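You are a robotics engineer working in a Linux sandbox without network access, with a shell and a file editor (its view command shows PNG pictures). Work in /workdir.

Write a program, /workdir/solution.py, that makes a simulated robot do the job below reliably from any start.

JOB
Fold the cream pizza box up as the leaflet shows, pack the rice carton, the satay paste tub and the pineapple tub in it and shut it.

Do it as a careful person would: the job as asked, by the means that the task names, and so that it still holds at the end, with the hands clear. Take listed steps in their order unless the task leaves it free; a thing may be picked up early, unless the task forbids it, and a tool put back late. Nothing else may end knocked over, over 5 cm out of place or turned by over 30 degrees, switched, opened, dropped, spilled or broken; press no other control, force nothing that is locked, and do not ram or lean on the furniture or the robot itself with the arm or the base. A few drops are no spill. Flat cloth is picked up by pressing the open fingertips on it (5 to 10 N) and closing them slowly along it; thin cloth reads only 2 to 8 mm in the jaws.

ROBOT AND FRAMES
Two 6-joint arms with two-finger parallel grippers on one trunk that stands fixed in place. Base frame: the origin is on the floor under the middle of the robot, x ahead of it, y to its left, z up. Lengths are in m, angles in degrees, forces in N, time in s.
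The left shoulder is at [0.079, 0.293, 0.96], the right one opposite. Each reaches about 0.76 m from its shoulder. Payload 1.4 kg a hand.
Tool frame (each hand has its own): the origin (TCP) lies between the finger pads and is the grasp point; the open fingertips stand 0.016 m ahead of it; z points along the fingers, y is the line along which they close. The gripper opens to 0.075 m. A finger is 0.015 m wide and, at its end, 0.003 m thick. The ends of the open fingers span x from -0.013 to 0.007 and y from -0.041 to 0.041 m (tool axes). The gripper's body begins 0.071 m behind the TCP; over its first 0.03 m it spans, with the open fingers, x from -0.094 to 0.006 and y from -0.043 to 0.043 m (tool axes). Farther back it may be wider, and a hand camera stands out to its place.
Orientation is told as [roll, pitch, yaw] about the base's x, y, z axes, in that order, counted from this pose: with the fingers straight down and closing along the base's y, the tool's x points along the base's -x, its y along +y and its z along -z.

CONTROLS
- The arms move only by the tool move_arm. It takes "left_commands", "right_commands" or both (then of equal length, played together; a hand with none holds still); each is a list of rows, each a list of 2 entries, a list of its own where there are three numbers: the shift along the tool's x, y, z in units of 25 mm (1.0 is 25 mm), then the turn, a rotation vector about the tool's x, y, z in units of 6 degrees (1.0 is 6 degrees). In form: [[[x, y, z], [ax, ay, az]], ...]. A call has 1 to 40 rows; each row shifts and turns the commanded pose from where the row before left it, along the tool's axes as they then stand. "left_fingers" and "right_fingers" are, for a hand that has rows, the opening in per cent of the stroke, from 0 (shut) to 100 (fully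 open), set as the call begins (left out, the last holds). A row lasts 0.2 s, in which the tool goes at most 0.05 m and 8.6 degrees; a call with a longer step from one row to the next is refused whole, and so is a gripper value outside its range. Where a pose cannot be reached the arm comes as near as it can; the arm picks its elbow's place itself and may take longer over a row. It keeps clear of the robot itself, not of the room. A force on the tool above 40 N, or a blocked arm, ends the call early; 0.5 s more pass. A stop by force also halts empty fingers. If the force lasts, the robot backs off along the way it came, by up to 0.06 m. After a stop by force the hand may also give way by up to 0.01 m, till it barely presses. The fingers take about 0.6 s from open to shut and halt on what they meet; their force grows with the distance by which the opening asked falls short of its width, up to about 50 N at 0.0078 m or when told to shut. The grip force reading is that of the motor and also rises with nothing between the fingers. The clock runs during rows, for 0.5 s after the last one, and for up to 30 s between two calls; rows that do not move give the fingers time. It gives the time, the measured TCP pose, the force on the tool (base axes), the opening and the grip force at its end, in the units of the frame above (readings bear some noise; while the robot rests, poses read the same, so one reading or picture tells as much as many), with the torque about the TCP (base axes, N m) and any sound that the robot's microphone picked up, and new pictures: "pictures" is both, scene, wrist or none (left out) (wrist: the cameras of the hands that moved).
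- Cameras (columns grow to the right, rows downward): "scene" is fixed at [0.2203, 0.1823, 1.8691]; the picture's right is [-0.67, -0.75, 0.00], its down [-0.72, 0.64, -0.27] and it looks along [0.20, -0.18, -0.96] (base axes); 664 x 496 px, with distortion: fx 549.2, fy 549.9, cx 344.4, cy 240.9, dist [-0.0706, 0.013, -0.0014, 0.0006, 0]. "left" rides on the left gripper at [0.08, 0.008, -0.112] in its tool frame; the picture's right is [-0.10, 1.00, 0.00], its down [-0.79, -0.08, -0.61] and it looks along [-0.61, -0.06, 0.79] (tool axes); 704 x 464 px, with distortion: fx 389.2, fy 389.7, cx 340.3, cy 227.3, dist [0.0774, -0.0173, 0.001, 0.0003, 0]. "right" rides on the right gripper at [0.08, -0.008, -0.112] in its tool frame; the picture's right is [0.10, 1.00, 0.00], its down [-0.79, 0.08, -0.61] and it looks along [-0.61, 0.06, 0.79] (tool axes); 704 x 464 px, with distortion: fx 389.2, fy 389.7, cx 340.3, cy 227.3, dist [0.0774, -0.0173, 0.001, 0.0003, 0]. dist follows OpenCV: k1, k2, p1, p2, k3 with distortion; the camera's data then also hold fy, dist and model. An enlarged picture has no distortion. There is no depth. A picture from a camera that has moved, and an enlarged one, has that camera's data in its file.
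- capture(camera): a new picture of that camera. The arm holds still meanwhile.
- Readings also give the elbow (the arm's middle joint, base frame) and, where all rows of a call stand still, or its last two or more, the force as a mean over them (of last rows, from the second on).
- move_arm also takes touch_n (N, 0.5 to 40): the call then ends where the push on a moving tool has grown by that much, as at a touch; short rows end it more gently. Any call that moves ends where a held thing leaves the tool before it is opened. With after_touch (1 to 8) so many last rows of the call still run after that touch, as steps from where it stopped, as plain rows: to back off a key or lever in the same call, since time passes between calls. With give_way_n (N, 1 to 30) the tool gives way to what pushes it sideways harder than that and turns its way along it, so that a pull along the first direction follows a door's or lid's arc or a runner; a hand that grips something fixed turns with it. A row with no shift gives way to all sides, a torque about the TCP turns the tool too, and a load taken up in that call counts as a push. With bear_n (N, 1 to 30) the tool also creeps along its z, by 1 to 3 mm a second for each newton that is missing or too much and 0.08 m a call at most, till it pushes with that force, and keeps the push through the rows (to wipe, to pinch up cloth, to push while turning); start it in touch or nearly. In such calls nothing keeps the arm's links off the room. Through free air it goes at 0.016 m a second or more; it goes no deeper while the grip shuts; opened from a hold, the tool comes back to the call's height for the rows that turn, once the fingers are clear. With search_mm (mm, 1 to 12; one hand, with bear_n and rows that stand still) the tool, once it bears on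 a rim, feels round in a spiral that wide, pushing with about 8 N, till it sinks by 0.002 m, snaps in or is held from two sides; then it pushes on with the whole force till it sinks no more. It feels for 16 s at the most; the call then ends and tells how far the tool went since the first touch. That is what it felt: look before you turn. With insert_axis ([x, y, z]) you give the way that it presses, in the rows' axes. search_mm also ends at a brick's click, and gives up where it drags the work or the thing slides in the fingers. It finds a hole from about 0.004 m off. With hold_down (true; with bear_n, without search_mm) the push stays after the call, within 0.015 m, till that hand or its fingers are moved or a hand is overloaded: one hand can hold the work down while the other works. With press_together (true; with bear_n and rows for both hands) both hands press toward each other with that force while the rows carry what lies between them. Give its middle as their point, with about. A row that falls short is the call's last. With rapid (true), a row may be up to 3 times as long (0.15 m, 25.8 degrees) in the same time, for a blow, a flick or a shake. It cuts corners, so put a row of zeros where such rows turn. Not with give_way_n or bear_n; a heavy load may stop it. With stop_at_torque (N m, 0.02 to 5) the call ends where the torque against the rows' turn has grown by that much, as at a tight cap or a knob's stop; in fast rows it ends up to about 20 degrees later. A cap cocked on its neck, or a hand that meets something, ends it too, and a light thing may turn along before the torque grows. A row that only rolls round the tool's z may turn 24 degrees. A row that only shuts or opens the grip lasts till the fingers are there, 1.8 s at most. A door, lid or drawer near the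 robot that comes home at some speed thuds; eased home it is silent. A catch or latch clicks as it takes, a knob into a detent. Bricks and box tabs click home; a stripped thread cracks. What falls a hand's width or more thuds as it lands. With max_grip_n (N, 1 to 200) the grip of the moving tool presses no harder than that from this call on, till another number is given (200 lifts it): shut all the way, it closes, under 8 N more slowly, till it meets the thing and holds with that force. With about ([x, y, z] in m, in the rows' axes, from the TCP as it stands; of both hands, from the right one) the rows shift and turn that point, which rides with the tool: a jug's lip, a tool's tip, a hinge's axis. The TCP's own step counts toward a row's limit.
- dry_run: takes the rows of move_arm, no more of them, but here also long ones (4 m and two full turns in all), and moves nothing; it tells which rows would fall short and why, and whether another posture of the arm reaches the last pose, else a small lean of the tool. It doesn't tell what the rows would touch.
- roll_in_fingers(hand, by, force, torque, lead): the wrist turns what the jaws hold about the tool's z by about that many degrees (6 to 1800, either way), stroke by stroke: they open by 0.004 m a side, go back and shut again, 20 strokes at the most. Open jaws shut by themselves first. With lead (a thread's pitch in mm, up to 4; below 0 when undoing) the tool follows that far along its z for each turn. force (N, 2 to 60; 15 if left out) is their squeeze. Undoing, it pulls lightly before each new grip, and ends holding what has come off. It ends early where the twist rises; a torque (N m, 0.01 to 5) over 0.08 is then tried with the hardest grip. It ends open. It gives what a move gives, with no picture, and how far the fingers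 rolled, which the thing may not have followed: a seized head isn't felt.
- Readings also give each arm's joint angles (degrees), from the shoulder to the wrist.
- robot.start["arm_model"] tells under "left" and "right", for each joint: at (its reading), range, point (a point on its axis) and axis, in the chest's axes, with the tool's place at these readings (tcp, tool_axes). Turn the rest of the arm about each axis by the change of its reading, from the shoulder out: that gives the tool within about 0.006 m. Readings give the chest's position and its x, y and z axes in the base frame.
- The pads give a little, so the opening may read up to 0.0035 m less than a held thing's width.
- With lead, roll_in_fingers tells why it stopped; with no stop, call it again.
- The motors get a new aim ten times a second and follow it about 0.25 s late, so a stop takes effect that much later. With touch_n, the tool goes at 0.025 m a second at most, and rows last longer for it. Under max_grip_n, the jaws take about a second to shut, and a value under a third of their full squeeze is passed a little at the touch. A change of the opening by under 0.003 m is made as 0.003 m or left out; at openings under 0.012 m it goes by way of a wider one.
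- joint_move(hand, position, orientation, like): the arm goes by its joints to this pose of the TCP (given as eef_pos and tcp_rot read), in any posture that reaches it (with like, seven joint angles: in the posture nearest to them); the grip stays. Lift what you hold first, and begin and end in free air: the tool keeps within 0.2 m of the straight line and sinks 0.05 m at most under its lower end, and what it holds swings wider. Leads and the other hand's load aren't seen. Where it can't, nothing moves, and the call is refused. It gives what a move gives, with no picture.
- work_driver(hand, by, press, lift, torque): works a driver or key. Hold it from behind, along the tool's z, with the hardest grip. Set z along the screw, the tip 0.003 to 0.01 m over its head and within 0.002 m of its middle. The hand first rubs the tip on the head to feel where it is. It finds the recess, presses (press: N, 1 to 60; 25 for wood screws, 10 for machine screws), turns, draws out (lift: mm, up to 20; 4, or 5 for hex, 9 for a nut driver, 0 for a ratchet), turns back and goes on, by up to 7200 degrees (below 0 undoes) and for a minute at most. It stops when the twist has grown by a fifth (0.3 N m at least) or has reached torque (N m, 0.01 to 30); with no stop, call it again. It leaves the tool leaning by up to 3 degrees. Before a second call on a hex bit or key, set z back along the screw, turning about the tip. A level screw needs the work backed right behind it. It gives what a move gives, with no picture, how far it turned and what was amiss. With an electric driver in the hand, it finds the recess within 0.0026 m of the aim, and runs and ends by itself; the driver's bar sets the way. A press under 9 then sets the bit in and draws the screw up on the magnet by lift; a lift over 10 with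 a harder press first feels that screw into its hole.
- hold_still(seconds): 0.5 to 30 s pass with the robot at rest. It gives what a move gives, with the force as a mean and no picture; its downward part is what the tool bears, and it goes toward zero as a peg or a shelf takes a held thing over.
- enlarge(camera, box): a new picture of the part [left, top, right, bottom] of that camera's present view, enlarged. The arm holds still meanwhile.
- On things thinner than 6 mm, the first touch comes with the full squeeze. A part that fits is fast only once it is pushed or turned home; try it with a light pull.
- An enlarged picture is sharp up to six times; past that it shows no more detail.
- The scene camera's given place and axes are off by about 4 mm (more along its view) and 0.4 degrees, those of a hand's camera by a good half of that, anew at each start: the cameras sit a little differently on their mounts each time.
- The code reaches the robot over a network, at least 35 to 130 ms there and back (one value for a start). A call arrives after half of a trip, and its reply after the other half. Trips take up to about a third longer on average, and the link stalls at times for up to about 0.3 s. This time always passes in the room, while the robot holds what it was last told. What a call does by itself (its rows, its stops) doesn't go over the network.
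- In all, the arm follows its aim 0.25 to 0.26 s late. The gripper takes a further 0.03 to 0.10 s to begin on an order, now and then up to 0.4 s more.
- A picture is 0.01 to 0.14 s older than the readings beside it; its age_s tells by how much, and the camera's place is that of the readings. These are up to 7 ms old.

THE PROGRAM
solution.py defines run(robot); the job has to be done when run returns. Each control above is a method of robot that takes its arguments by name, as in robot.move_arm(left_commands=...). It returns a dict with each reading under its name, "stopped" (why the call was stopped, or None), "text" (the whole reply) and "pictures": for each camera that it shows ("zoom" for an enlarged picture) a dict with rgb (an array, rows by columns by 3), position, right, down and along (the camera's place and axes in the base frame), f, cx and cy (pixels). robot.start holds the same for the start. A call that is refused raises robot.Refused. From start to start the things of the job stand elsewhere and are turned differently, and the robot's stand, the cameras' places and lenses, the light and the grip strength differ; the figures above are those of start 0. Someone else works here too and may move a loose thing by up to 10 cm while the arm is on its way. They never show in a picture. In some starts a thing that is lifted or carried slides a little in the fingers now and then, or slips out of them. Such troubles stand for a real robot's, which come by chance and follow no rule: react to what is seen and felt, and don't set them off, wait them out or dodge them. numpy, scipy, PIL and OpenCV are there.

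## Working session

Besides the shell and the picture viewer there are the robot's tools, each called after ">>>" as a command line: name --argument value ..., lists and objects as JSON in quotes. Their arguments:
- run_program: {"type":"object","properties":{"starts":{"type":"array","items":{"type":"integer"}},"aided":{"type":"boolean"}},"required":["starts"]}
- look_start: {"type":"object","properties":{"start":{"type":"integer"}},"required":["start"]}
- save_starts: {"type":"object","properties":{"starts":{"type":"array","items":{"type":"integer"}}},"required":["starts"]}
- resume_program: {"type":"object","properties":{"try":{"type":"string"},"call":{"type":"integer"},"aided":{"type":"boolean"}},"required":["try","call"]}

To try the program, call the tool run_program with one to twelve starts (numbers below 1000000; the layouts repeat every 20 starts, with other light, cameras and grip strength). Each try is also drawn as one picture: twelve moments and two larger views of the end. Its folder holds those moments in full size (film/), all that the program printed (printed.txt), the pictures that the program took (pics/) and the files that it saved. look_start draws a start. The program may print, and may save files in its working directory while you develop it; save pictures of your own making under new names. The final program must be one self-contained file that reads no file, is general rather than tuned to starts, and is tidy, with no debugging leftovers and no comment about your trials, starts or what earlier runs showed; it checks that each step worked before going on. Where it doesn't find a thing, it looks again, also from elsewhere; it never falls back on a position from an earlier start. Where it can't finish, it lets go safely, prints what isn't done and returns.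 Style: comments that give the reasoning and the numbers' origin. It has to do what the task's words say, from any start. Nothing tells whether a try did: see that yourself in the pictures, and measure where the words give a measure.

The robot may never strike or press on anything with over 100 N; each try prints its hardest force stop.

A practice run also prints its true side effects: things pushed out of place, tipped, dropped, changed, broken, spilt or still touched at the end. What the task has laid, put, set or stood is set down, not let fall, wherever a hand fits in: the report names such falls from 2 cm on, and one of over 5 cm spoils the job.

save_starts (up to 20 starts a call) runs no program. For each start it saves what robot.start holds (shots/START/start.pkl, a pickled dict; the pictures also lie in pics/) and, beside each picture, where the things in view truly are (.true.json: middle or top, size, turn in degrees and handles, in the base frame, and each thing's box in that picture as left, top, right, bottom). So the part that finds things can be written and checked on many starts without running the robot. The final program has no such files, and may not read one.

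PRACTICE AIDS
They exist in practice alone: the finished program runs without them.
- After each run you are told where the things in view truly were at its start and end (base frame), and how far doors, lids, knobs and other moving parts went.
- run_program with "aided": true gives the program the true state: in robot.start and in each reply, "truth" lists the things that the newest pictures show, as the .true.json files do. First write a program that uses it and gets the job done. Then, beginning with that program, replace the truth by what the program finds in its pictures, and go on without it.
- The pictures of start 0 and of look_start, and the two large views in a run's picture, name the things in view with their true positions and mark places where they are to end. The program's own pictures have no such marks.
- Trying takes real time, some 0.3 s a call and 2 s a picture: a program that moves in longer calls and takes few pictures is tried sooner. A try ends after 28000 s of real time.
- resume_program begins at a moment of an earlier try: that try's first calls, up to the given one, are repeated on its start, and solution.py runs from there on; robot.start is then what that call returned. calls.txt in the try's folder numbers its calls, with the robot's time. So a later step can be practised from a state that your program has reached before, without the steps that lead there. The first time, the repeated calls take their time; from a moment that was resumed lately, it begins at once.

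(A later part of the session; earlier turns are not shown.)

View /workdir/v/g.png

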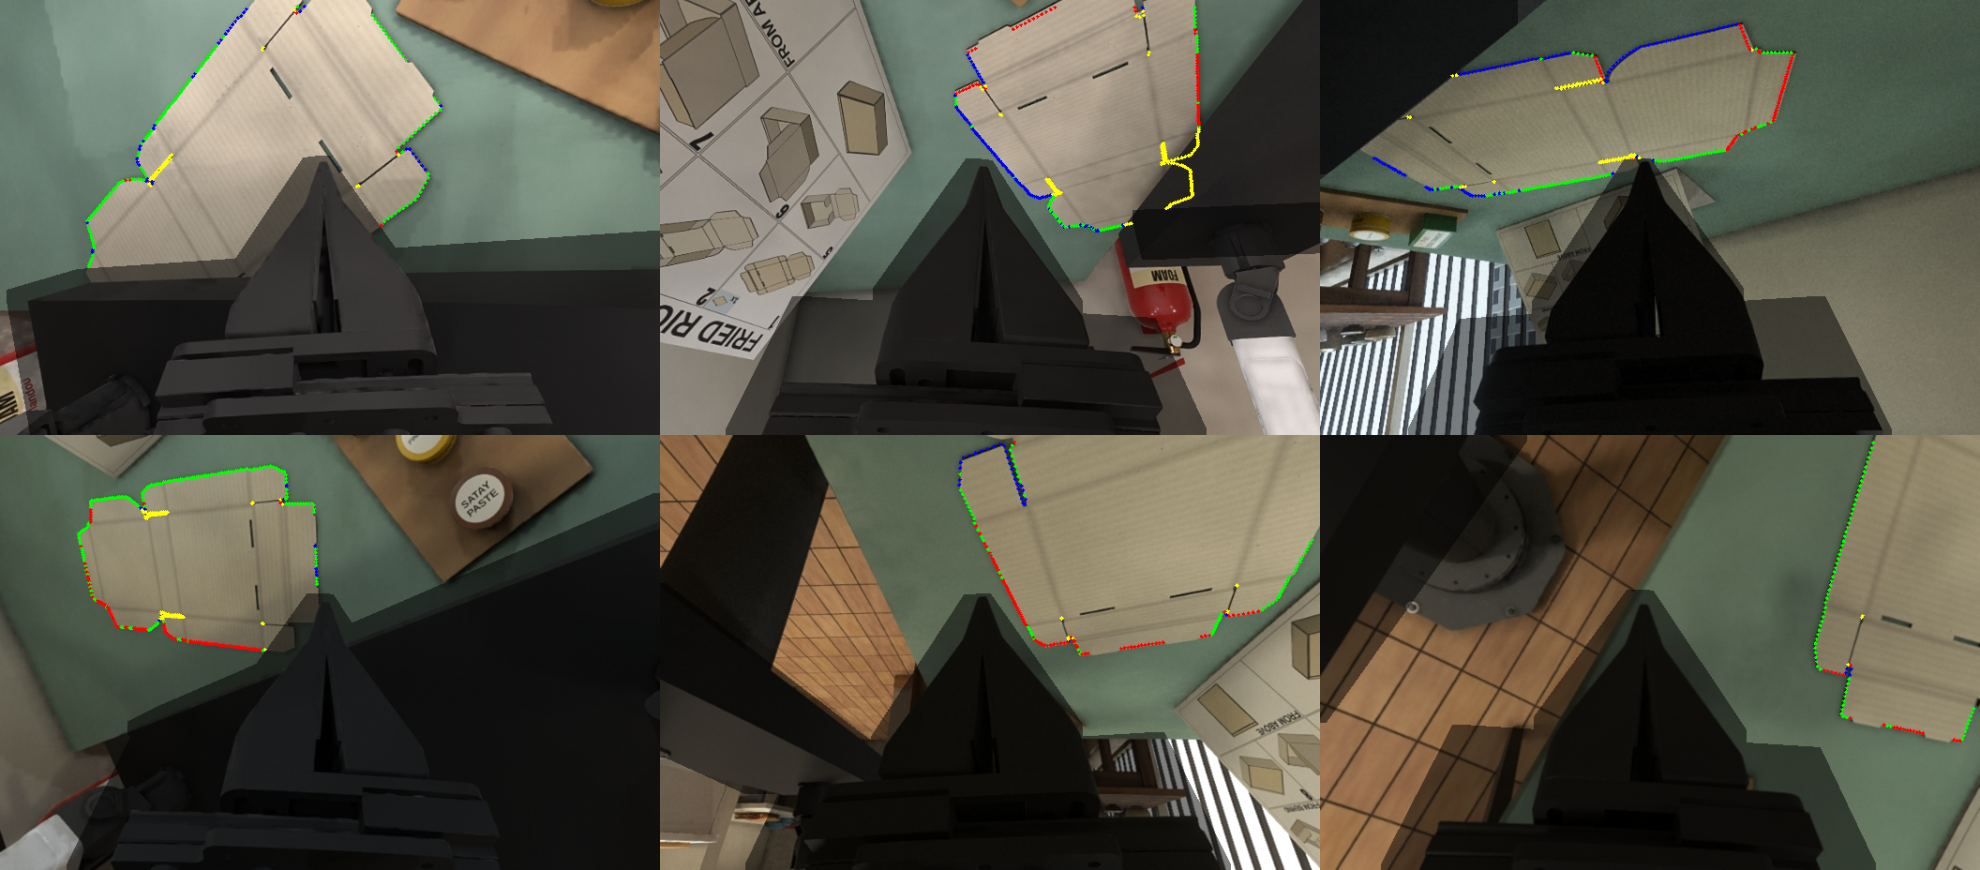

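```bash
cd /workdir; ls -la src dev | head -100; wc -l src/*; cat src/a_base.py
```

```text
dev:
total 268
drwxr-xr-x  2 agent agent  4096 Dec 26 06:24 .
drwxr-xr-x 10 agent agent  4096 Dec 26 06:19 ..
-rw-r--r--  1 agent agent   170 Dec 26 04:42 L.py
-rw-r--r--  1 agent agent   526 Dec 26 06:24 V.py
-rw-r--r--  1 agent agent  3844 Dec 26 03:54 arm.py
-rwxr-xr-x  1 agent agent   675 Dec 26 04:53 at
-rw-r--r--  1 agent agent  5414 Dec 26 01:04 base.py
-rwxr-xr-x  1 agent agent    88 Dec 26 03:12 call
-rw-r--r--  1 agent agent  1358 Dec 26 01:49 caps.pkl
-rw-r--r--  1 agent agent   757 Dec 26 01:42 caps.py
-rw-r--r--  1 agent agent  4016 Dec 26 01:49 chk.py
-rw-r--r--  1 agent agent   344 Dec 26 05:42 cmd.py
-rw-r--r--  1 agent agent   391 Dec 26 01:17 dump.py
-rw-r--r--  1 agent agent   795 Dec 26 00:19 e1.py
-rw-r--r--  1 agent agent   978 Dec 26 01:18 e10.py
-rw-r--r--  1 agent agent  1241 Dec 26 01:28 e11.py
-rw-r--r--  1 agent agent  1112 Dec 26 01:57 e12.py
-rw-r--r--  1 agent agent  2064 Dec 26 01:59 e13.py
-rw-r--r--  1 agent agent  1628 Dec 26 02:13 e14.py
-rw-r--r--  1 agent agent   689 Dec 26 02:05 e15.py
-rw-r--r--  1 agent agent  1631 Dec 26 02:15 e16.py
-rw-r--r--  1 agent agent  2407 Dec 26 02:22 e17.py
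-rw-r--r--  1 agent agent  2312 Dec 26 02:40 e18.py
-rw-r--r--  1 agent agent   104 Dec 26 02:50 e19.py
-rw-r--r--  1 agent agent  1314 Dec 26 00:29 e2.py
-rw-r--r--  1 agent agent   235 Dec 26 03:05 e20.py
-rw-r--r--  1 agent agent   222 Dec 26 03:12 e21.py
-rw-r--r--  1 agent agent   197 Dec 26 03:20 e22.py
-rw-r--r--  1 agent agent   249 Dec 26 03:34 e23.py
-rw-r--r--  1 agent agent   229 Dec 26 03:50 e24.py
-rw-r--r--  1 agent agent   205 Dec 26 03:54 e25.py
-rw-r--r--  1 agent agent   546 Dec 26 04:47 e26.py
-rw-r--r--  1 agent agent   263 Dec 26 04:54 e27.py
-rw-r--r--  1 agent agent   695 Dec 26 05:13 e28.py
-rw-r--r--  1 agent agent   547 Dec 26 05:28 e29.py
-rw-r--r--  1 agent agent  2296 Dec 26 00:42 e3.py
-rw-r--r--  1 agent agent  1102 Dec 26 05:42 e30.py
-rw-r--r--  1 agent agent   128 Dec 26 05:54 e31.py
-rw-r--r--  1 agent agent  1206 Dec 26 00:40 e4.py
-rw-r--r--  1 agent agent  1557 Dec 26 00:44 e5.py
-rw-r--r--  1 agent agent  1237 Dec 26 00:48 e6.py
-rw-r--r--  1 agent agent  1281 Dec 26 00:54 e7.py
-rw-r--r--  1 agent agent  1902 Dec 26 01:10 e8.py
-rw-r--r--  1 agent agent  1334 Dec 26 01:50 e9.py
-rw-r--r--  1 agent agent  6867 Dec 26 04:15 exe.py
-rw-r--r--  1 agent agent  2415 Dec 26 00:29 kin.py
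-rw-r--r--  1 agent agent  1641 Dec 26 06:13 lay.py
-rwxr-xr-x  1 agent agent   166 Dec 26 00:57 lg
-rw-r--r--  1 agent agent 14513 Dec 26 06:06 lidp.py
-rwxr-xr-x  1 agent agent   202 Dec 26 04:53 mk
-rw-r--r--  1 agent agent  3300 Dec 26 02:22 model.py
-rw-r--r--  1 agent agent   776 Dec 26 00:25 mont.py
-rw-r--r--  1 agent agent 12281 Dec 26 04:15 plan.py
-rw-r--r--  1 agent agent  3593 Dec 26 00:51 pnp.py
-rw-r--r--  1 agent agent  1088 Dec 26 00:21 rect.py
-rw-r--r--  1 agent agent  1243 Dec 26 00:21 rect2.py
-rw-r--r--  1 agent agent  2885 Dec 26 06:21 s1.py
-rw-r--r--  1 agent agent   752 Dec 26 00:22 top.py
-rw-r--r--  1 agent agent  6420 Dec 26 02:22 vk.py

src:
total 60
drwxr-xr-x  2 agent agent  4096 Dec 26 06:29 .
drwxr-xr-x 10 agent agent  4096 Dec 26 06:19 ..
-rw-r--r--  1 agent agent 11951 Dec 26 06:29 a_base.py
-rw-r--r--  1 agent agent  6788 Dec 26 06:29 b_box.py
-rw-r--r--  1 agent agent  8178 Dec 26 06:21 c_arm.py
-rw-r--r--  1 agent agent 14662 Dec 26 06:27 d_cam.py
-rw-r--r--  1 agent agent  4140 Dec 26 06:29 e_eyes.py
  276 src/a_base.py
  147 src/b_box.py
  180 src/c_arm.py
  254 src/d_cam.py
   83 src/e_eyes.py
  940 total
"""Folds the pizza box, packs the rice kit in it and shuts it.

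The order is the leaflet's: sides, ears, front wall, inner wall, back wall and lid, wings and flap; then the three
things go in and the lid comes down. Folded card springs back, so each crease is bent well past its angle while
the other hand holds the box. Before each step the box is measured with the cameras, and the step is repeated
if the pictures afterwards show that it fell short.

Units: the base frame is in m; places on the box (its "flat" and "box" frames) are in mm; angles are in degrees.
"""
import cv2
import numpy as np
from scipy.optimize import least_squares
from scipy.spatial import ConvexHull
from scipy.spatial.transform import Rotation

A = np.array
X, Y, UP = np.eye(3)
TABLE = 0.74                # height of the table top, m


class Setback(Exception):
    """A step did not go as meant; it may be tried again after a new look."""


class LostHold(Setback):
    """What the fingers held has left them."""


class NoWay(Setback):
    """The arms cannot do a step where the box now lies."""


class GiveUp(Exception):
    """The job cannot be finished."""


# ---------------------------------------------------------------------------------------------------- geometry

def sind(a):
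    return np.sin(np.radians(a))


def cosd(a):
    return np.cos(np.radians(a))


def dot(a, b):
    return (a * b).sum(-1)


def col(a):
    return np.asarray(a)[..., None]


def norm(v):
    return np.linalg.norm(v, axis=-1)


def unit(v):
    return v / col(norm(v))


def apply(R, v):
    return (R @ col(v))[..., 0]


def heading(a):
    """Level unit vector at this angle from x."""
    return np.stack([cosd(a), sind(a), 0 * sind(a)], -1)


def turn(axis, angle=1.0):
    """Rotation matrices about unit axes (or by rotation vectors, in degrees)."""
    v = np.asarray(axis, float) * col(angle)
    return Rotation.from_rotvec(v.reshape(-1, 3), degrees=True).as_matrix().reshape(v.shape + (3,))


def turned(R, Q):
    """Rotation vector from R to Q, in R's axes."""
    return Rotation.from_matrix(R.T @ Q).as_rotvec(degrees=True)


def axes(z, x):
    """Tool axes with the fingers along z and the camera's side toward x."""
    z = unit(z)
    x = unit(x - z * col(dot(x, z)))
    return np.stack([x, np.cross(z + 0 * x, x), z + 0 * x], -1)


def grid(*values):
    """All combinations of the values, one array for each."""
    return [g.ravel().astype(float) for g in np.meshgrid(*values, indexing='ij')]


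def steps(a, b, most):
    """From a to b in equal steps no longer than most."""
    return np.linspace(a, b, int(abs(b - a) / most) + 2)


def thinned(points, cell):
    return points[np.unique((points / cell).round().astype(int), axis=0, return_index=True)[1]]


def segment_gap(a0, a1, b0, b1):
    """Least distance between the segments a0-a1 and b0-b1."""
    u, v, r = a1 - a0, b1 - b0, a0 - b0
    uu, vv, uv, ur, vr = dot(u, u) + 1e-12, dot(v, v) + 1e-12, dot(u, v), dot(u, r), dot(v, r)
    s = np.clip((uv * vr - ur * vv) / (uu * vv - uv * uv + 1e-14), 0, 1)
    t = np.clip((uv * s + vr) / vv, 0, 1)
    s = np.clip((uv * t - ur) / uu, 0, 1)
    return norm(r + u * col(s) - v * col(t))


class Frame:
    """Where the box lies: origin under the middle of its base, x across, y toward the lid.

    With a tilt it stands on the foot of its front wall, the back raised; x and y still name the untilted place.
    """

    def __init__(self, x, y, yaw, tilt=0.0):
        self.place = A([x, y, yaw, tilt], float)
        level = turn(UP, yaw)
        self.R = level @ turn(X, tilt)
        self.origin = A([x, y, TABLE]) + (level - self.R) @ A([0, -0.088, 0])
        self.ex, self.ey, self.ez = self.R.T

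    def at(self, *mm):
        """Base frame point(s) for box coordinates: at(x, y, z) or at(array)."""
        return self.origin + A(mm if len(mm) > 1 else mm[0], float) @ self.R.T / 1000

    def local(self, p):
        return (p - self.origin) @ self.R * 1000

    def moved(self, dx=0.0, dy=0.0, dyaw=0.0):
        return Frame(*(self.place + [dx, dy, dyaw, 0]))


# -------------------------------------------------------------------------------------------------- kinematics
# Closed-form model of the arms, with the lengths that robot.start["arm_model"] gives. It is needed to weigh
# thousands of hand postures at once, and to turn a wanted force into a command.

SIDE = {'left': 1, 'right': -1}
UPPER_ARM, FOREARM, WRIST, HAND, HAND_OFFSET, ELBOW_KINK = 0.264, 0.2522, 0.074, 0.1665, 0.0437, 13.76
Q_MIN, Q_MAX = A([-148, -88, 2, -88, 2, -118]), A([173, 118, 175, 88, 178, 118])    # 2 degrees inside the ranges
STIFFNESS = A([80, 80, 80, 10, 10, 10.])    # N m/rad by which each joint pulls toward its command
DOWN = np.diag([-1., 1, -1])                # the tool's axes at roll, pitch and yaw 0
TIP = A([0, 0, 0.016])                      # the shut fingertips in the tool frame


def shoulder(side):
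    return A([0.06, 0.3 * side, 0.96])


def ik(side, p, R):
    """Joint angles for tool poses, and the margin to the nearest limit (degrees; 2.5 mm of reach count as one)."""
    x, z = R[..., 0], R[..., 2]
    w = p - HAND_OFFSET * x - HAND * z - shoulder(side)
    swing = np.degrees(np.arctan2(w[..., 1], w[..., 0]))
    out = heading(swing)
    bend = np.degrees(np.arcsin(np.clip(dot(z, np.cross(UP, out)), -1, 1)))
    pitch = np.degrees(np.arctan2(dot(z, out), -z[..., 2]))
    ahead = col(cosd(pitch)) * out + col(sind(pitch)) * UP
    far, high = dot(w, out) - WRIST * sind(pitch) - 0.02, w[..., 2] + WRIST * cosd(pitch)
    spare = UPPER_ARM + FOREARM - np.hypot(far, high)
    span = UPPER_ARM + FOREARM - np.maximum(spare, 1e-6)
    opening = np.arccos(np.clip((UPPER_ARM ** 2 + span ** 2 - FOREARM ** 2) / (2 * UPPER_ARM * span), -1, 1))
    upper = 90 - np.degrees(np.arctan2(high, far) + opening)
    fore = np.degrees(np.arctan2(far - UPPER_ARM * sind(upper), high - UPPER_ARM * cosd(upper))) % 360 + ELBOW_KINK
    roll = np.degrees(np.arctan2(dot(np.cross(ahead, x), z), -dot(ahead, x)))
    q = np.stack([-side * swing, upper, fore - upper, 180 - pitch - fore, 90 + side * bend, side * roll], -1)
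    return q, np.minimum(np.minimum(q - Q_MIN, Q_MAX - q).min(-1), spare * 400)


class Posture:
    """The links of an arm at joint angles q (any number of them): tool pose p, R, Jacobian J and link frames."""

    def __init__(self, side, q):
        out = heading(-side * q[..., 0])
        across = np.cross(UP, out)
        upper, fore, wrist = (col(sind(a)) * out + col(cosd(a)) * UP for a in
                              (q[..., 1], q[..., 1] + q[..., 2] - ELBOW_KINK, q[..., 1:4].sum(-1)))
        j2 = shoulder(side) + 0.02 * out
        j3 = j2 + UPPER_ARM * upper
        j4 = j3 + FOREARM * fore
        j5 = j4 + WRIST * wrist
        ahead = np.cross(wrist, across)
        z = col(sind(q[..., 4])) * wrist - side * col(cosd(q[..., 4])) * across
        x = -col(cosd(q[..., 5])) * ahead + side * col(sind(q[..., 5])) * np.cross(z, ahead)
        self.p, self.R = j5 + HAND_OFFSET * x + HAND * z, axes(z, x)
        joints = ((-side * UP, shoulder(side)), (across, j2), (across, j3), (across, j4), (side * ahead, j5),
                  (-side * z, j5))
        self.J = np.stack([np.concatenate([np.cross(a, self.p - o), a + 0 * z], -1) for a, o in joints], -1)
        self.links = [(j4, fore, np.cross(across, fore)), (j5, wrist, -ahead), (j5, z, -ahead), (self.p, z, x),
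                      (j3, upper, across)]

    def torques(self, force, tip):
        """Joint torques with which the tool point tip pushes with this force."""
        force = force + 0 * self.p
        wrench = np.concatenate([force, np.cross(apply(self.R, tip), force)], -1)
        return apply(np.swapaxes(self.J, -1, -2), wrench)

    def pull(self, force, tip):
        """How far the joints' commands must lie beyond this posture for that push."""
        return np.degrees(self.torques(force, tip) / STIFFNESS)

    def capsules(self, gap):
        """End points of the capsules that stand for the arm, shape (..., capsule, 2, 3)."""
        origins = np.stack([o for o, _, _ in self.links], -2)[..., CAPSULE_LINK, :]
        frames = np.stack([axes(z, x) for _, z, x in self.links], -3)[..., CAPSULE_LINK, :, :]
        ends = CAPSULE_ENDS + (CAPSULE_JAW * gap / 2)[:, None, None] * Y
        return (ends @ np.swapaxes(frames, -1, -2) + origins[..., None, :]).astype(np.float32)


def _capsules():
    """Link, jaw, two ends and radius (mm), measured in pictures of the arm and with dry_run."""
    rows = [(4, 0, (0, 0, -264), (0, 0, 0), 38), (0, 0, (-35, -35, -250), (-15, 7, -35), 35),
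            (0, 0, (0, -9, 9), (-5, 11, 7), 39), (1, 0, (-5, 21, -54), (-15, -9, -24), 28),
            (1, 0, (-72, 0, -1), (8, 0, -2), 33), (2, 0, (0, 0, 0), (0, 0, 60), 30),
            (3, 0, (-44, -44, -96), (-44, 44, -96), 3), (3, 0, (-21, 0, -134), (79, 0, -118), 6),
            (3, 0, (86, 0, -110), (97, 0, -124), 12), (3, 0, (-91, -46, -83), (-91, 46, -83), 3),
            (3, 0, (-4, -45, -77), (-4, 45, -77), 3)]
    for s in (-1, 1):
        rows += [(3, 0, (-91, 46 * s, -83), (-4, 45 * s, -77), 3), (3, s, (8, 2 * s, 18), (-3, 16 * s, -48), 2),
                 (3, s, (-3, 4 * s, 14), (-88, 11 * s, -48), 2), (3, s, (13, 29 * s, -43), (-96, 24 * s, -53), 2),
                 (3, s, (0, 3 * s, 14), (-96, 24 * s, -53), 2), (3, s, (5, 3 * s, 14), (10, 27 * s, -45), 2)]
    link, jaw, a, b, radius = (A(c) for c in zip(*rows))
    return link, jaw, np.stack([a, b], 1) / 1000, radius / 1000


CAPSULE_LINK, CAPSULE_JAW, CAPSULE_ENDS, CAPSULE_RADIUS = _capsules()
OUTER = CAPSULE_LINK % 4 > 0                # wrist and hand: the parts that come near the table and the trunk


def arms_gap(a, b):
    """Least distance between two arms, given as capsules."""
    d = segment_gap(a[..., :, None, 0, :], a[..., :, None, 1, :], b[..., None, :, 0, :], b[..., None, :, 1, :])
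    return (d - CAPSULE_RADIUS[:, None] - CAPSULE_RADIUS).min((-1, -2))


def trunk_gap(capsules):
    """Distance of wrist and hand from the trunk's plate and the arms' feet, where move_arm would stop them."""
    x, y, z = np.moveaxis(capsules[..., OUTER, :, :], -1, 0)
    plate = np.hypot(np.maximum(x - 0.163, 0), np.maximum(z - 0.865, 0))
    foot = np.hypot(np.maximum(np.hypot(x - 0.06, abs(y) - 0.3) - 0.125, 0), np.maximum(z - 1.0, 0))
    return (np.minimum(plate, foot) - col(CAPSULE_RADIUS[OUTER])).min((-1, -2))


def block(x, y, z):
    return np.stack(grid(x, y, z), -1)


# The hand as convex pieces (tool frame, mm). A finger is a wedge that widens away from the camera's side.
FINGER = A([(6, 0, 16), (-6, 0, 16), (6, 3, 16), (-6, 3, 16), (7, 0, -52), (7, 25, -52), (-94, 0, -35),
            (-94, 0, -52), (-94, 20, -35), (-94, 25, -52)], float)
PALM = [block((-94, 6), (-43, 43), (-55, -101)), block((-76, -12), (-32, 32), (-101, -200)),
        block((68, 102), (-22, 22), (-100, -138)), block((-20, 70), (-9, 9), (-114, -142))]
FINGER_FACES, *PALM_FACES = (np.unique(ConvexHull(v / 1000).equations.round(6), axis=0).astype(np.float32)
                             for v in [FINGER] + PALM)
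HAND_CORNERS = np.vstack([block((-94,), (-24, 24), (-36,)), block((7,), (-26, 26), (-48,)),
                          block((-94, 6), (-43, 43), (-60,)), block((100,), (-21, 21), (-105, -135))]) / 1000


def hand_gap(p, R, gap, points, tip=None, spare=0.0):
    """Least distance from the hand, at each pose, to the points; those within spare of tip may touch a finger."""
    v = ((points - p[..., None, :]) @ R).astype(np.float32)

    def outside(faces, v):
        return (v @ faces[:, :3].T + faces[:, 3]).max(-1)

    mirrored = v.copy()
    mirrored[..., 1] = abs(v[..., 1]) - gap / 2
    finger = outside(FINGER_FACES, mirrored)
    if spare:
        finger = np.where(norm(v - tip[..., None, :]) < spare, 1, finger)
    return np.min([finger] + [outside(faces, v) for faces in PALM_FACES], 0).min(-1, initial=1)
```

```bash
cd /workdir; cat src/b_box.py src/c_arm.py
```

```text
# ----------------------------------------------------------------------------------------------------- the box
# The blank's die line, measured in enlarged pictures (mm, flat frame). "-" is the side at x < 0.

CARD = 3.0                  # thickness, mm
WALL = 45.0                 # from a wall's crease to its top, mm


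class Panel:
    """One flat piece of the blank: it turns about axis through pivot, and folds up for angles above 0."""

    def __init__(self, parent, pivot, axis, outline):
        self.parent, self.pivot, self.axis, self.outline = parent, A([*pivot, CARD / 2]), axis, A(outline, float)
        along = unit(np.roll(self.outline, -1, 0) - self.outline)
        self.normals = np.c_[along[:, 1], -along[:, 0]]
        self.offsets = dot(self.normals, self.outline)
        low, high = self.outline.min(0), self.outline.max(0)
        inner = np.stack(grid(*(np.arange(a + 3.5, b, 8) for a, b in zip(low, high))), -1)
        self.inner = inner[self.depth(inner) > 0]
        rim = [np.linspace(a, b, int(norm(b - a) / 4) + 1, endpoint=False)
               for a, b in zip(self.outline, np.roll(self.outline, -1, 0))]
        points = np.vstack([self.inner] + rim)
        self.points = np.c_[points, np.full(len(points), CARD / 2)]

    def depth(self, flat):
        """How far these points lie inside the outline (below 0: outside)."""
        return (self.offsets - flat[..., :2] @ self.normals.T).min(-1)


def _panels():
    def mirrored(half):
        return half + [(-x, y) for x, y in half[::-1]]

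    panels = {
        'base': Panel(None, (0, 0), X, mirrored([(81.5, -86.5), (81.5, 86.5)])),
        'front': Panel('base', (0, -86.5), -X, mirrored([(83, -131.5), (83, -92), (81.5, -86.5)])),
        'top': Panel('front', (0, -131.5), -X, mirrored([(78.7, -138.5), (78.7, -131.5)])),
        'inner': Panel('top', (0, -138.5), -X, mirrored([(75.8, -181.5), (78.7, -138.5)])),
        'back': Panel('base', (0, 86.5), X, mirrored([(81.5, 86.5), (81.5, 131.5)])),
        'lid': Panel('back', (0, 131.5), X, mirrored([(77.5, 131.5), (77.5, 294.6)])),
        'flap': Panel('lid', (0, 294.6), X, mirrored([(72, 294.6), (60.5, 331)]))}
    for s, mark in ((-1, '-'), (1, '+')):
        def sided(points):
            return [(s * x, y) for x, y in points][::s]

        panels['side' + mark] = Panel('base', (s * 81.5, 0), -s * Y, sided(
            [(81.5, -83.5), (126.3, -83.5), (126.3, 83.5), (81.5, 83.5)]))
        panels['front ear' + mark] = Panel('side' + mark, (0, -83.3), -X, sided(
            [(84.5, -142), (115, -142), (124.7, -122), (124.7, -83.5), (84.5, -83.5)]))
        panels['back ear' + mark] = Panel('side' + mark, (0, 83.3), X, sided(
            [(84.5, 83.5), (124.7, 83.5), (124.7, 115.5), (115, 135.3), (84.5, 135.3)]))
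        panels['wing' + mark] = Panel('lid', (s * 77, 0), -s * Y, sided(
            [(77, 138), (84.5, 139.3), (92, 144.3), (99, 152.5), (106.5, 164.3), (113.7, 178.7), (113.7, 273),
             (77, 286.7)]))
    return panels


PANELS = _panels()
CREASES = list(PANELS)[1:]
MARK = {-1: '-', 1: '+'}


def family(name):
    """A panel and all that hang on it."""
    return [name] + [n for child, panel in PANELS.items() if panel.parent == name for n in family(child)]


def apart_from(*names):
    return [n for n in PANELS if not any(n in family(name) for name in names)]


class Box:
    """The box at one moment: its frame and the angle of each crease."""

    def __init__(self, frame, angles=None):
        self.frame, self.angles, self._placed = frame, {**dict.fromkeys(CREASES, 0.0), **(angles or {})}, {}

    def __getitem__(self, crease):
        return self.angles[crease]

    def bent(self, angles):
        return Box(self.frame, {**self.angles, **angles})

    def put(self, frame):
        return Box(frame, self.angles)

    def placed(self, name):
        """Axes and origin of the flat frame as it rides on this panel. Angles may be arrays: many boxes at once."""
        if name not in self._placed:
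            panel = PANELS[name]
            if panel.parent:
                R, o = self.placed(panel.parent)
                Q = turn(panel.axis, self.angles[name])
                self._placed[name] = R @ Q, o + apply(R, panel.pivot - Q @ panel.pivot) / 1000
            else:
                self._placed[name] = self.frame.R, self.frame.origin
        return self._placed[name]

    def along(self, name, direction):
        return apply(self.placed(name)[0], np.asarray(direction, float))

    def at(self, name, flat):
        """Where a point of a panel is; flat z runs from 0 on the outer face to CARD on the inner one."""
        return self.placed(name)[1] + self.along(name, flat) / 1000

    def cloud(self, names=PANELS):
        return np.vstack([self.at(n, PANELS[n].points) for n in names])

    def raised(self, names=PANELS):
        """The points that stand higher than flat card: what a hand could run into."""
        points = self.cloud(names)
        return thinned(points[points[:, 2] > TABLE + 0.005], 0.005)

    def solids(self):
        return [self.at(n, np.c_[p.outline, np.full(len(p.outline), CARD / 2)]) for n, p in PANELS.items()]

    def hides(self, eye, points, names=PANELS):
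        """Whether one of these panels lies between the eye and each point; card within 2 mm of a point is its own."""
        hidden = np.zeros(points.shape[:-1], bool)
        for name in names:
            R, o = self.placed(name)
            a, b = (eye - o) @ R * 1000 - UP * CARD / 2, (points - o) @ R * 1000 - UP * CARD / 2
            behind = (a[..., 2] * b[..., 2] < 0) & (abs(b[..., 2]) > 2)
            a, b = np.broadcast_to(a, b.shape)[behind], b[behind]
            hidden[behind] |= PANELS[name].depth(a + (b - a) * col(a[:, 2] / (a[:, 2] - b[:, 2]))) > -1
        return hidden


def _edges():
    """For each panel, points 4 mm apart on its cut edges and on its own crease, the direction from each into the
    panel, and which of them are on the crease. Slits, and the inner wall's two tabs, are left out."""
    edges = {}
    for name in CREASES:
        panel, rows = PANELS[name], []
        for a, b, n in zip(panel.outline, np.roll(panel.outline, -1, 0), panel.normals):
            count = int(norm(b - a) / 4)
            for p in a + (b - a) * col((np.arange(count) + 0.5) / max(count, 1)):
                crease = norm(np.cross(A([*p, CARD / 2]) - panel.pivot, panel.axis)) < 0.6
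                slit = any(other.depth(p + n * d) > 0 for other in PANELS.values() for d in (1, 2.5))
                if crease or not (slit or (p[1] < -181 and 25 < abs(p[0]) < 65)):
                    rows.append((*p, CARD / 2, *-n, 0, crease))
        edges[name] = A(rows)[:, :3], A(rows)[:, 3:6], A(rows)[:, 6] > 0
    return edges


EDGES = _edges()


# ---------------------------------------------------------------------------------------------------- the arms

STROKE = 0.075              # the gripper's full opening, m
YIELD = 0.0006              # m/N by which a loaded fingertip trails even its reading, as the hand's camera shows
NO_FORCE = np.zeros(3)


class Aim:
    """A true pose of the tool, and the force with which its point tip is to push there."""

    def __init__(self, p, R, force=NO_FORCE, tip=TIP):
        self.p, self.R, self.force, self.tip = p, R, force, tip

    @classmethod
    def at(cls, point, R, force=NO_FORCE, tip=TIP):
        """The pose that puts tip at this point."""
        return cls(point - apply(R, tip), R, force, tip)

    @property
    def point(self):
        return self.p + apply(self.R, self.tip)

    def off(self, shift=0.0, force=NO_FORCE):
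        """The same posture, shifted, with another force (none if left out)."""
        return Aim(self.p + shift, self.R, force, self.tip)

    def back(self, distance):
        """Drawn back along the fingers."""
        return self.off(-self.R[..., 2] * distance)


def bend(q, side, errors):
    """True minus read joint angles: a zero error for each joint, and a sag in step with the hand's weight on it."""
    return errors[:6] + errors[6:12] * Posture(side, q).torques(-10 * UP, A([-0.044, 0, -0.1]))


def line(start, end, step, swing=7.0):
    """Poses from start (left out) to end, at most step and swing apart."""
    (p, R), (q, Q) = start, end
    w = turned(R, Q)
    n = int(max(norm(q - p) / step, norm(w) / swing)) + 1
    return [(p + (q - p) * k / n, R @ turn(w * k / n)) for k in range(1, n + 1)]


class Arm:
    """One arm, led in true coordinates. It has no force sensor, but its joints are springs of known stiffness, so a
    push is made by commanding a pose beyond the contact."""

    def __init__(self, rig, name):
        self.rig, self.name, self.side = rig, name, SIDE[name]
        self.errors = np.zeros(18)      # see bend(); the last six are those of the camera's mount
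        self.trim = np.zeros(6)         # what the joints' friction asks for at present
        self.command, self.in_step = self.read_pose(), False
        self.aim = Aim(*self.command)

    @property
    def other(self):
        return self.rig.right if self is self.rig.left else self.rig.left

    def read(self, what):
        return np.asarray(self.rig.reply[f'{self.name}_{what}'])

    def read_pose(self):
        return self.read('eef_pos'), Rotation.from_euler('xyz', self.read('tcp_rot'), degrees=True).as_matrix() @ DOWN

    def joints(self):
        """The true joint angles."""
        q = ik(self.side, *self.read_pose())[0]
        return q + bend(q, self.side, self.errors)

    def now(self):
        posture = Posture(self.side, self.joints())
        return Aim(posture.p, posture.R, tip=self.aim.tip)

    def bodies(self):
        """Capsules of the arm as it stands and as it is commanded: move_arm keeps clear of both."""
        q = A([self.joints(), ik(self.side, *self.command)[0]])
        return Posture(self.side, q).capsules(self.read('finger_gap'))

    def order(self, aim):
        """The pose to command for an aim."""
        q = ik(self.side, aim.p, aim.R)[0]
        q = q - bend(q, self.side, self.errors) + self.trim + Posture(self.side, q).pull(aim.force, aim.tip)
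        posture = Posture(self.side, np.clip(q, Q_MIN - 1.5, Q_MAX + 1.5))
        return posture.p, posture.R

    def move(self, *aims, opening=None, step=0.03, rest=0, **options):
        self.rig.move({self: aims}, {} if opening is None else {self: opening}, step, rest, **options)

    def grip(self, opening, aim=None, rest=3, **options):
        """Sets the fingers and returns the opening reached. Card that yields between them is told as a lost hold
        and ends the call; that is no mishap here, so the call is made again."""
        for _ in range(4):
            try:
                self.move(aim or self.aim, opening=opening, step=0.01, rest=rest, **options)
                break
            except LostHold:
                continue
        return float(self.read('finger_gap'))

    def settle(self, rounds=2, within=0.0008):
        """In free air: takes out what friction has left between the aim and the arm."""
        for _ in range(rounds):
            now = self.now()
            if norm(now.point - self.aim.point) < within and norm(turned(now.R, self.aim.R)) < 0.7:
                break
            self.trim = np.clip(self.trim + 0.8 * (ik(self.side, self.aim.p, self.aim.R)[0] - self.joints()), -2, 2)
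            self.move(self.aim)

    def lead(self, aims, within=0.003, tries=3, most=14.0):
        """Through aims against a resistance that is only roughly known: at each, the command is advanced by what the
        tip still lacks, as long as the push stays under most (N). Returns what it lacks at the last."""
        resting = self.trim
        for aim in aims:
            aim = aim.off(aim.force * YIELD, aim.force)
            q = ik(self.side, aim.p, aim.R)[0]
            posture = Posture(self.side, q)
            for _ in range(tries):
                self.move(aim, step=0.02)
                trim = self.trim + 0.7 * (q - self.joints())
                torques = STIFFNESS * np.radians(trim + posture.pull(aim.force, aim.tip))
                if norm(np.linalg.solve(posture.J.T, torques)[:3]) < max(most, norm(aim.force) + 3):
                    self.trim = trim
                lack = norm(self.now().point - aim.point)
                if lack < within:
                    break
        self.trim = resting
        return lack

    def get_in_step(self):
        """Rows are relative, so the commanded pose has to be known exactly; joint_move sets it outright."""
        p, R = self.command
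        q = np.insert(ik(self.side, p, R)[0], 2, 0)
        rot = Rotation.from_matrix(R @ DOWN).as_euler('xyz', degrees=True)
        self.rig.reply = self.rig.robot.joint_move(hand=self.name, position=p.tolist(), orientation=rot.tolist(),
                                                   like=q.tolist())
        self.in_step = True


class Rig:
    """The robot: both arms, the last reply and what the microphone has heard."""

    def __init__(self, robot):
        self.robot, self.reply, self.clicks = robot, robot.start, 0
        self.left, self.right = self.arms = Arm(self, 'left'), Arm(self, 'right')

    def move(self, ways, openings, step=0.03, rest=0, **options):
        """Leads one arm or both through their aims, and lets rest more rows pass there."""
        poses = {}
        for arm, aims in ways.items():
            poses[arm] = [arm.command]
            for aim in aims:
                poses[arm] += line(poses[arm][-1], arm.order(aim), step)
            arm.aim = aims[-1]
        for arm, opening in openings.items():
            options[arm.name + '_fingers'] = float(np.clip(opening / STROKE * 100, 0, 100))
        count = max(len(p) for p in poses.values()) - 1 + rest
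        for first in range(0, count, 40):
            self._play({arm: (p + p[-1:] * count)[first + 1:min(first + 40, count) + 1] for arm, p in poses.items()},
                       options)

    def _play(self, poses, options):
        rows = {arm.name + '_commands': [[((q - p) @ R / 0.025).tolist(), (turned(R, Q) / 6).tolist()]
                                         for (p, R), (q, Q) in zip([arm.command] + way, way)]
                for arm, way in poses.items()}
        self.reply = self.robot.move_arm(**rows, **options)
        text, stopped = self.reply['text'], self.reply['stopped']
        self.clicks += sum(row.count('click') for row in text.splitlines() if row.startswith('heard'))
        for arm, way in poses.items():
            arm.command = arm.read_pose() if stopped else way[-1]
            arm.in_step &= arm.name + ' hand out of reach' not in text
        if stopped:
            raise (LostHold if 'left the tool' in stopped else Setback)(stopped)
        if 'out of reach' in text:
            raise Setback('an arm fell short of its way')

    def wait(self, seconds):
        self.reply = self.robot.hold_still(seconds=seconds)
```

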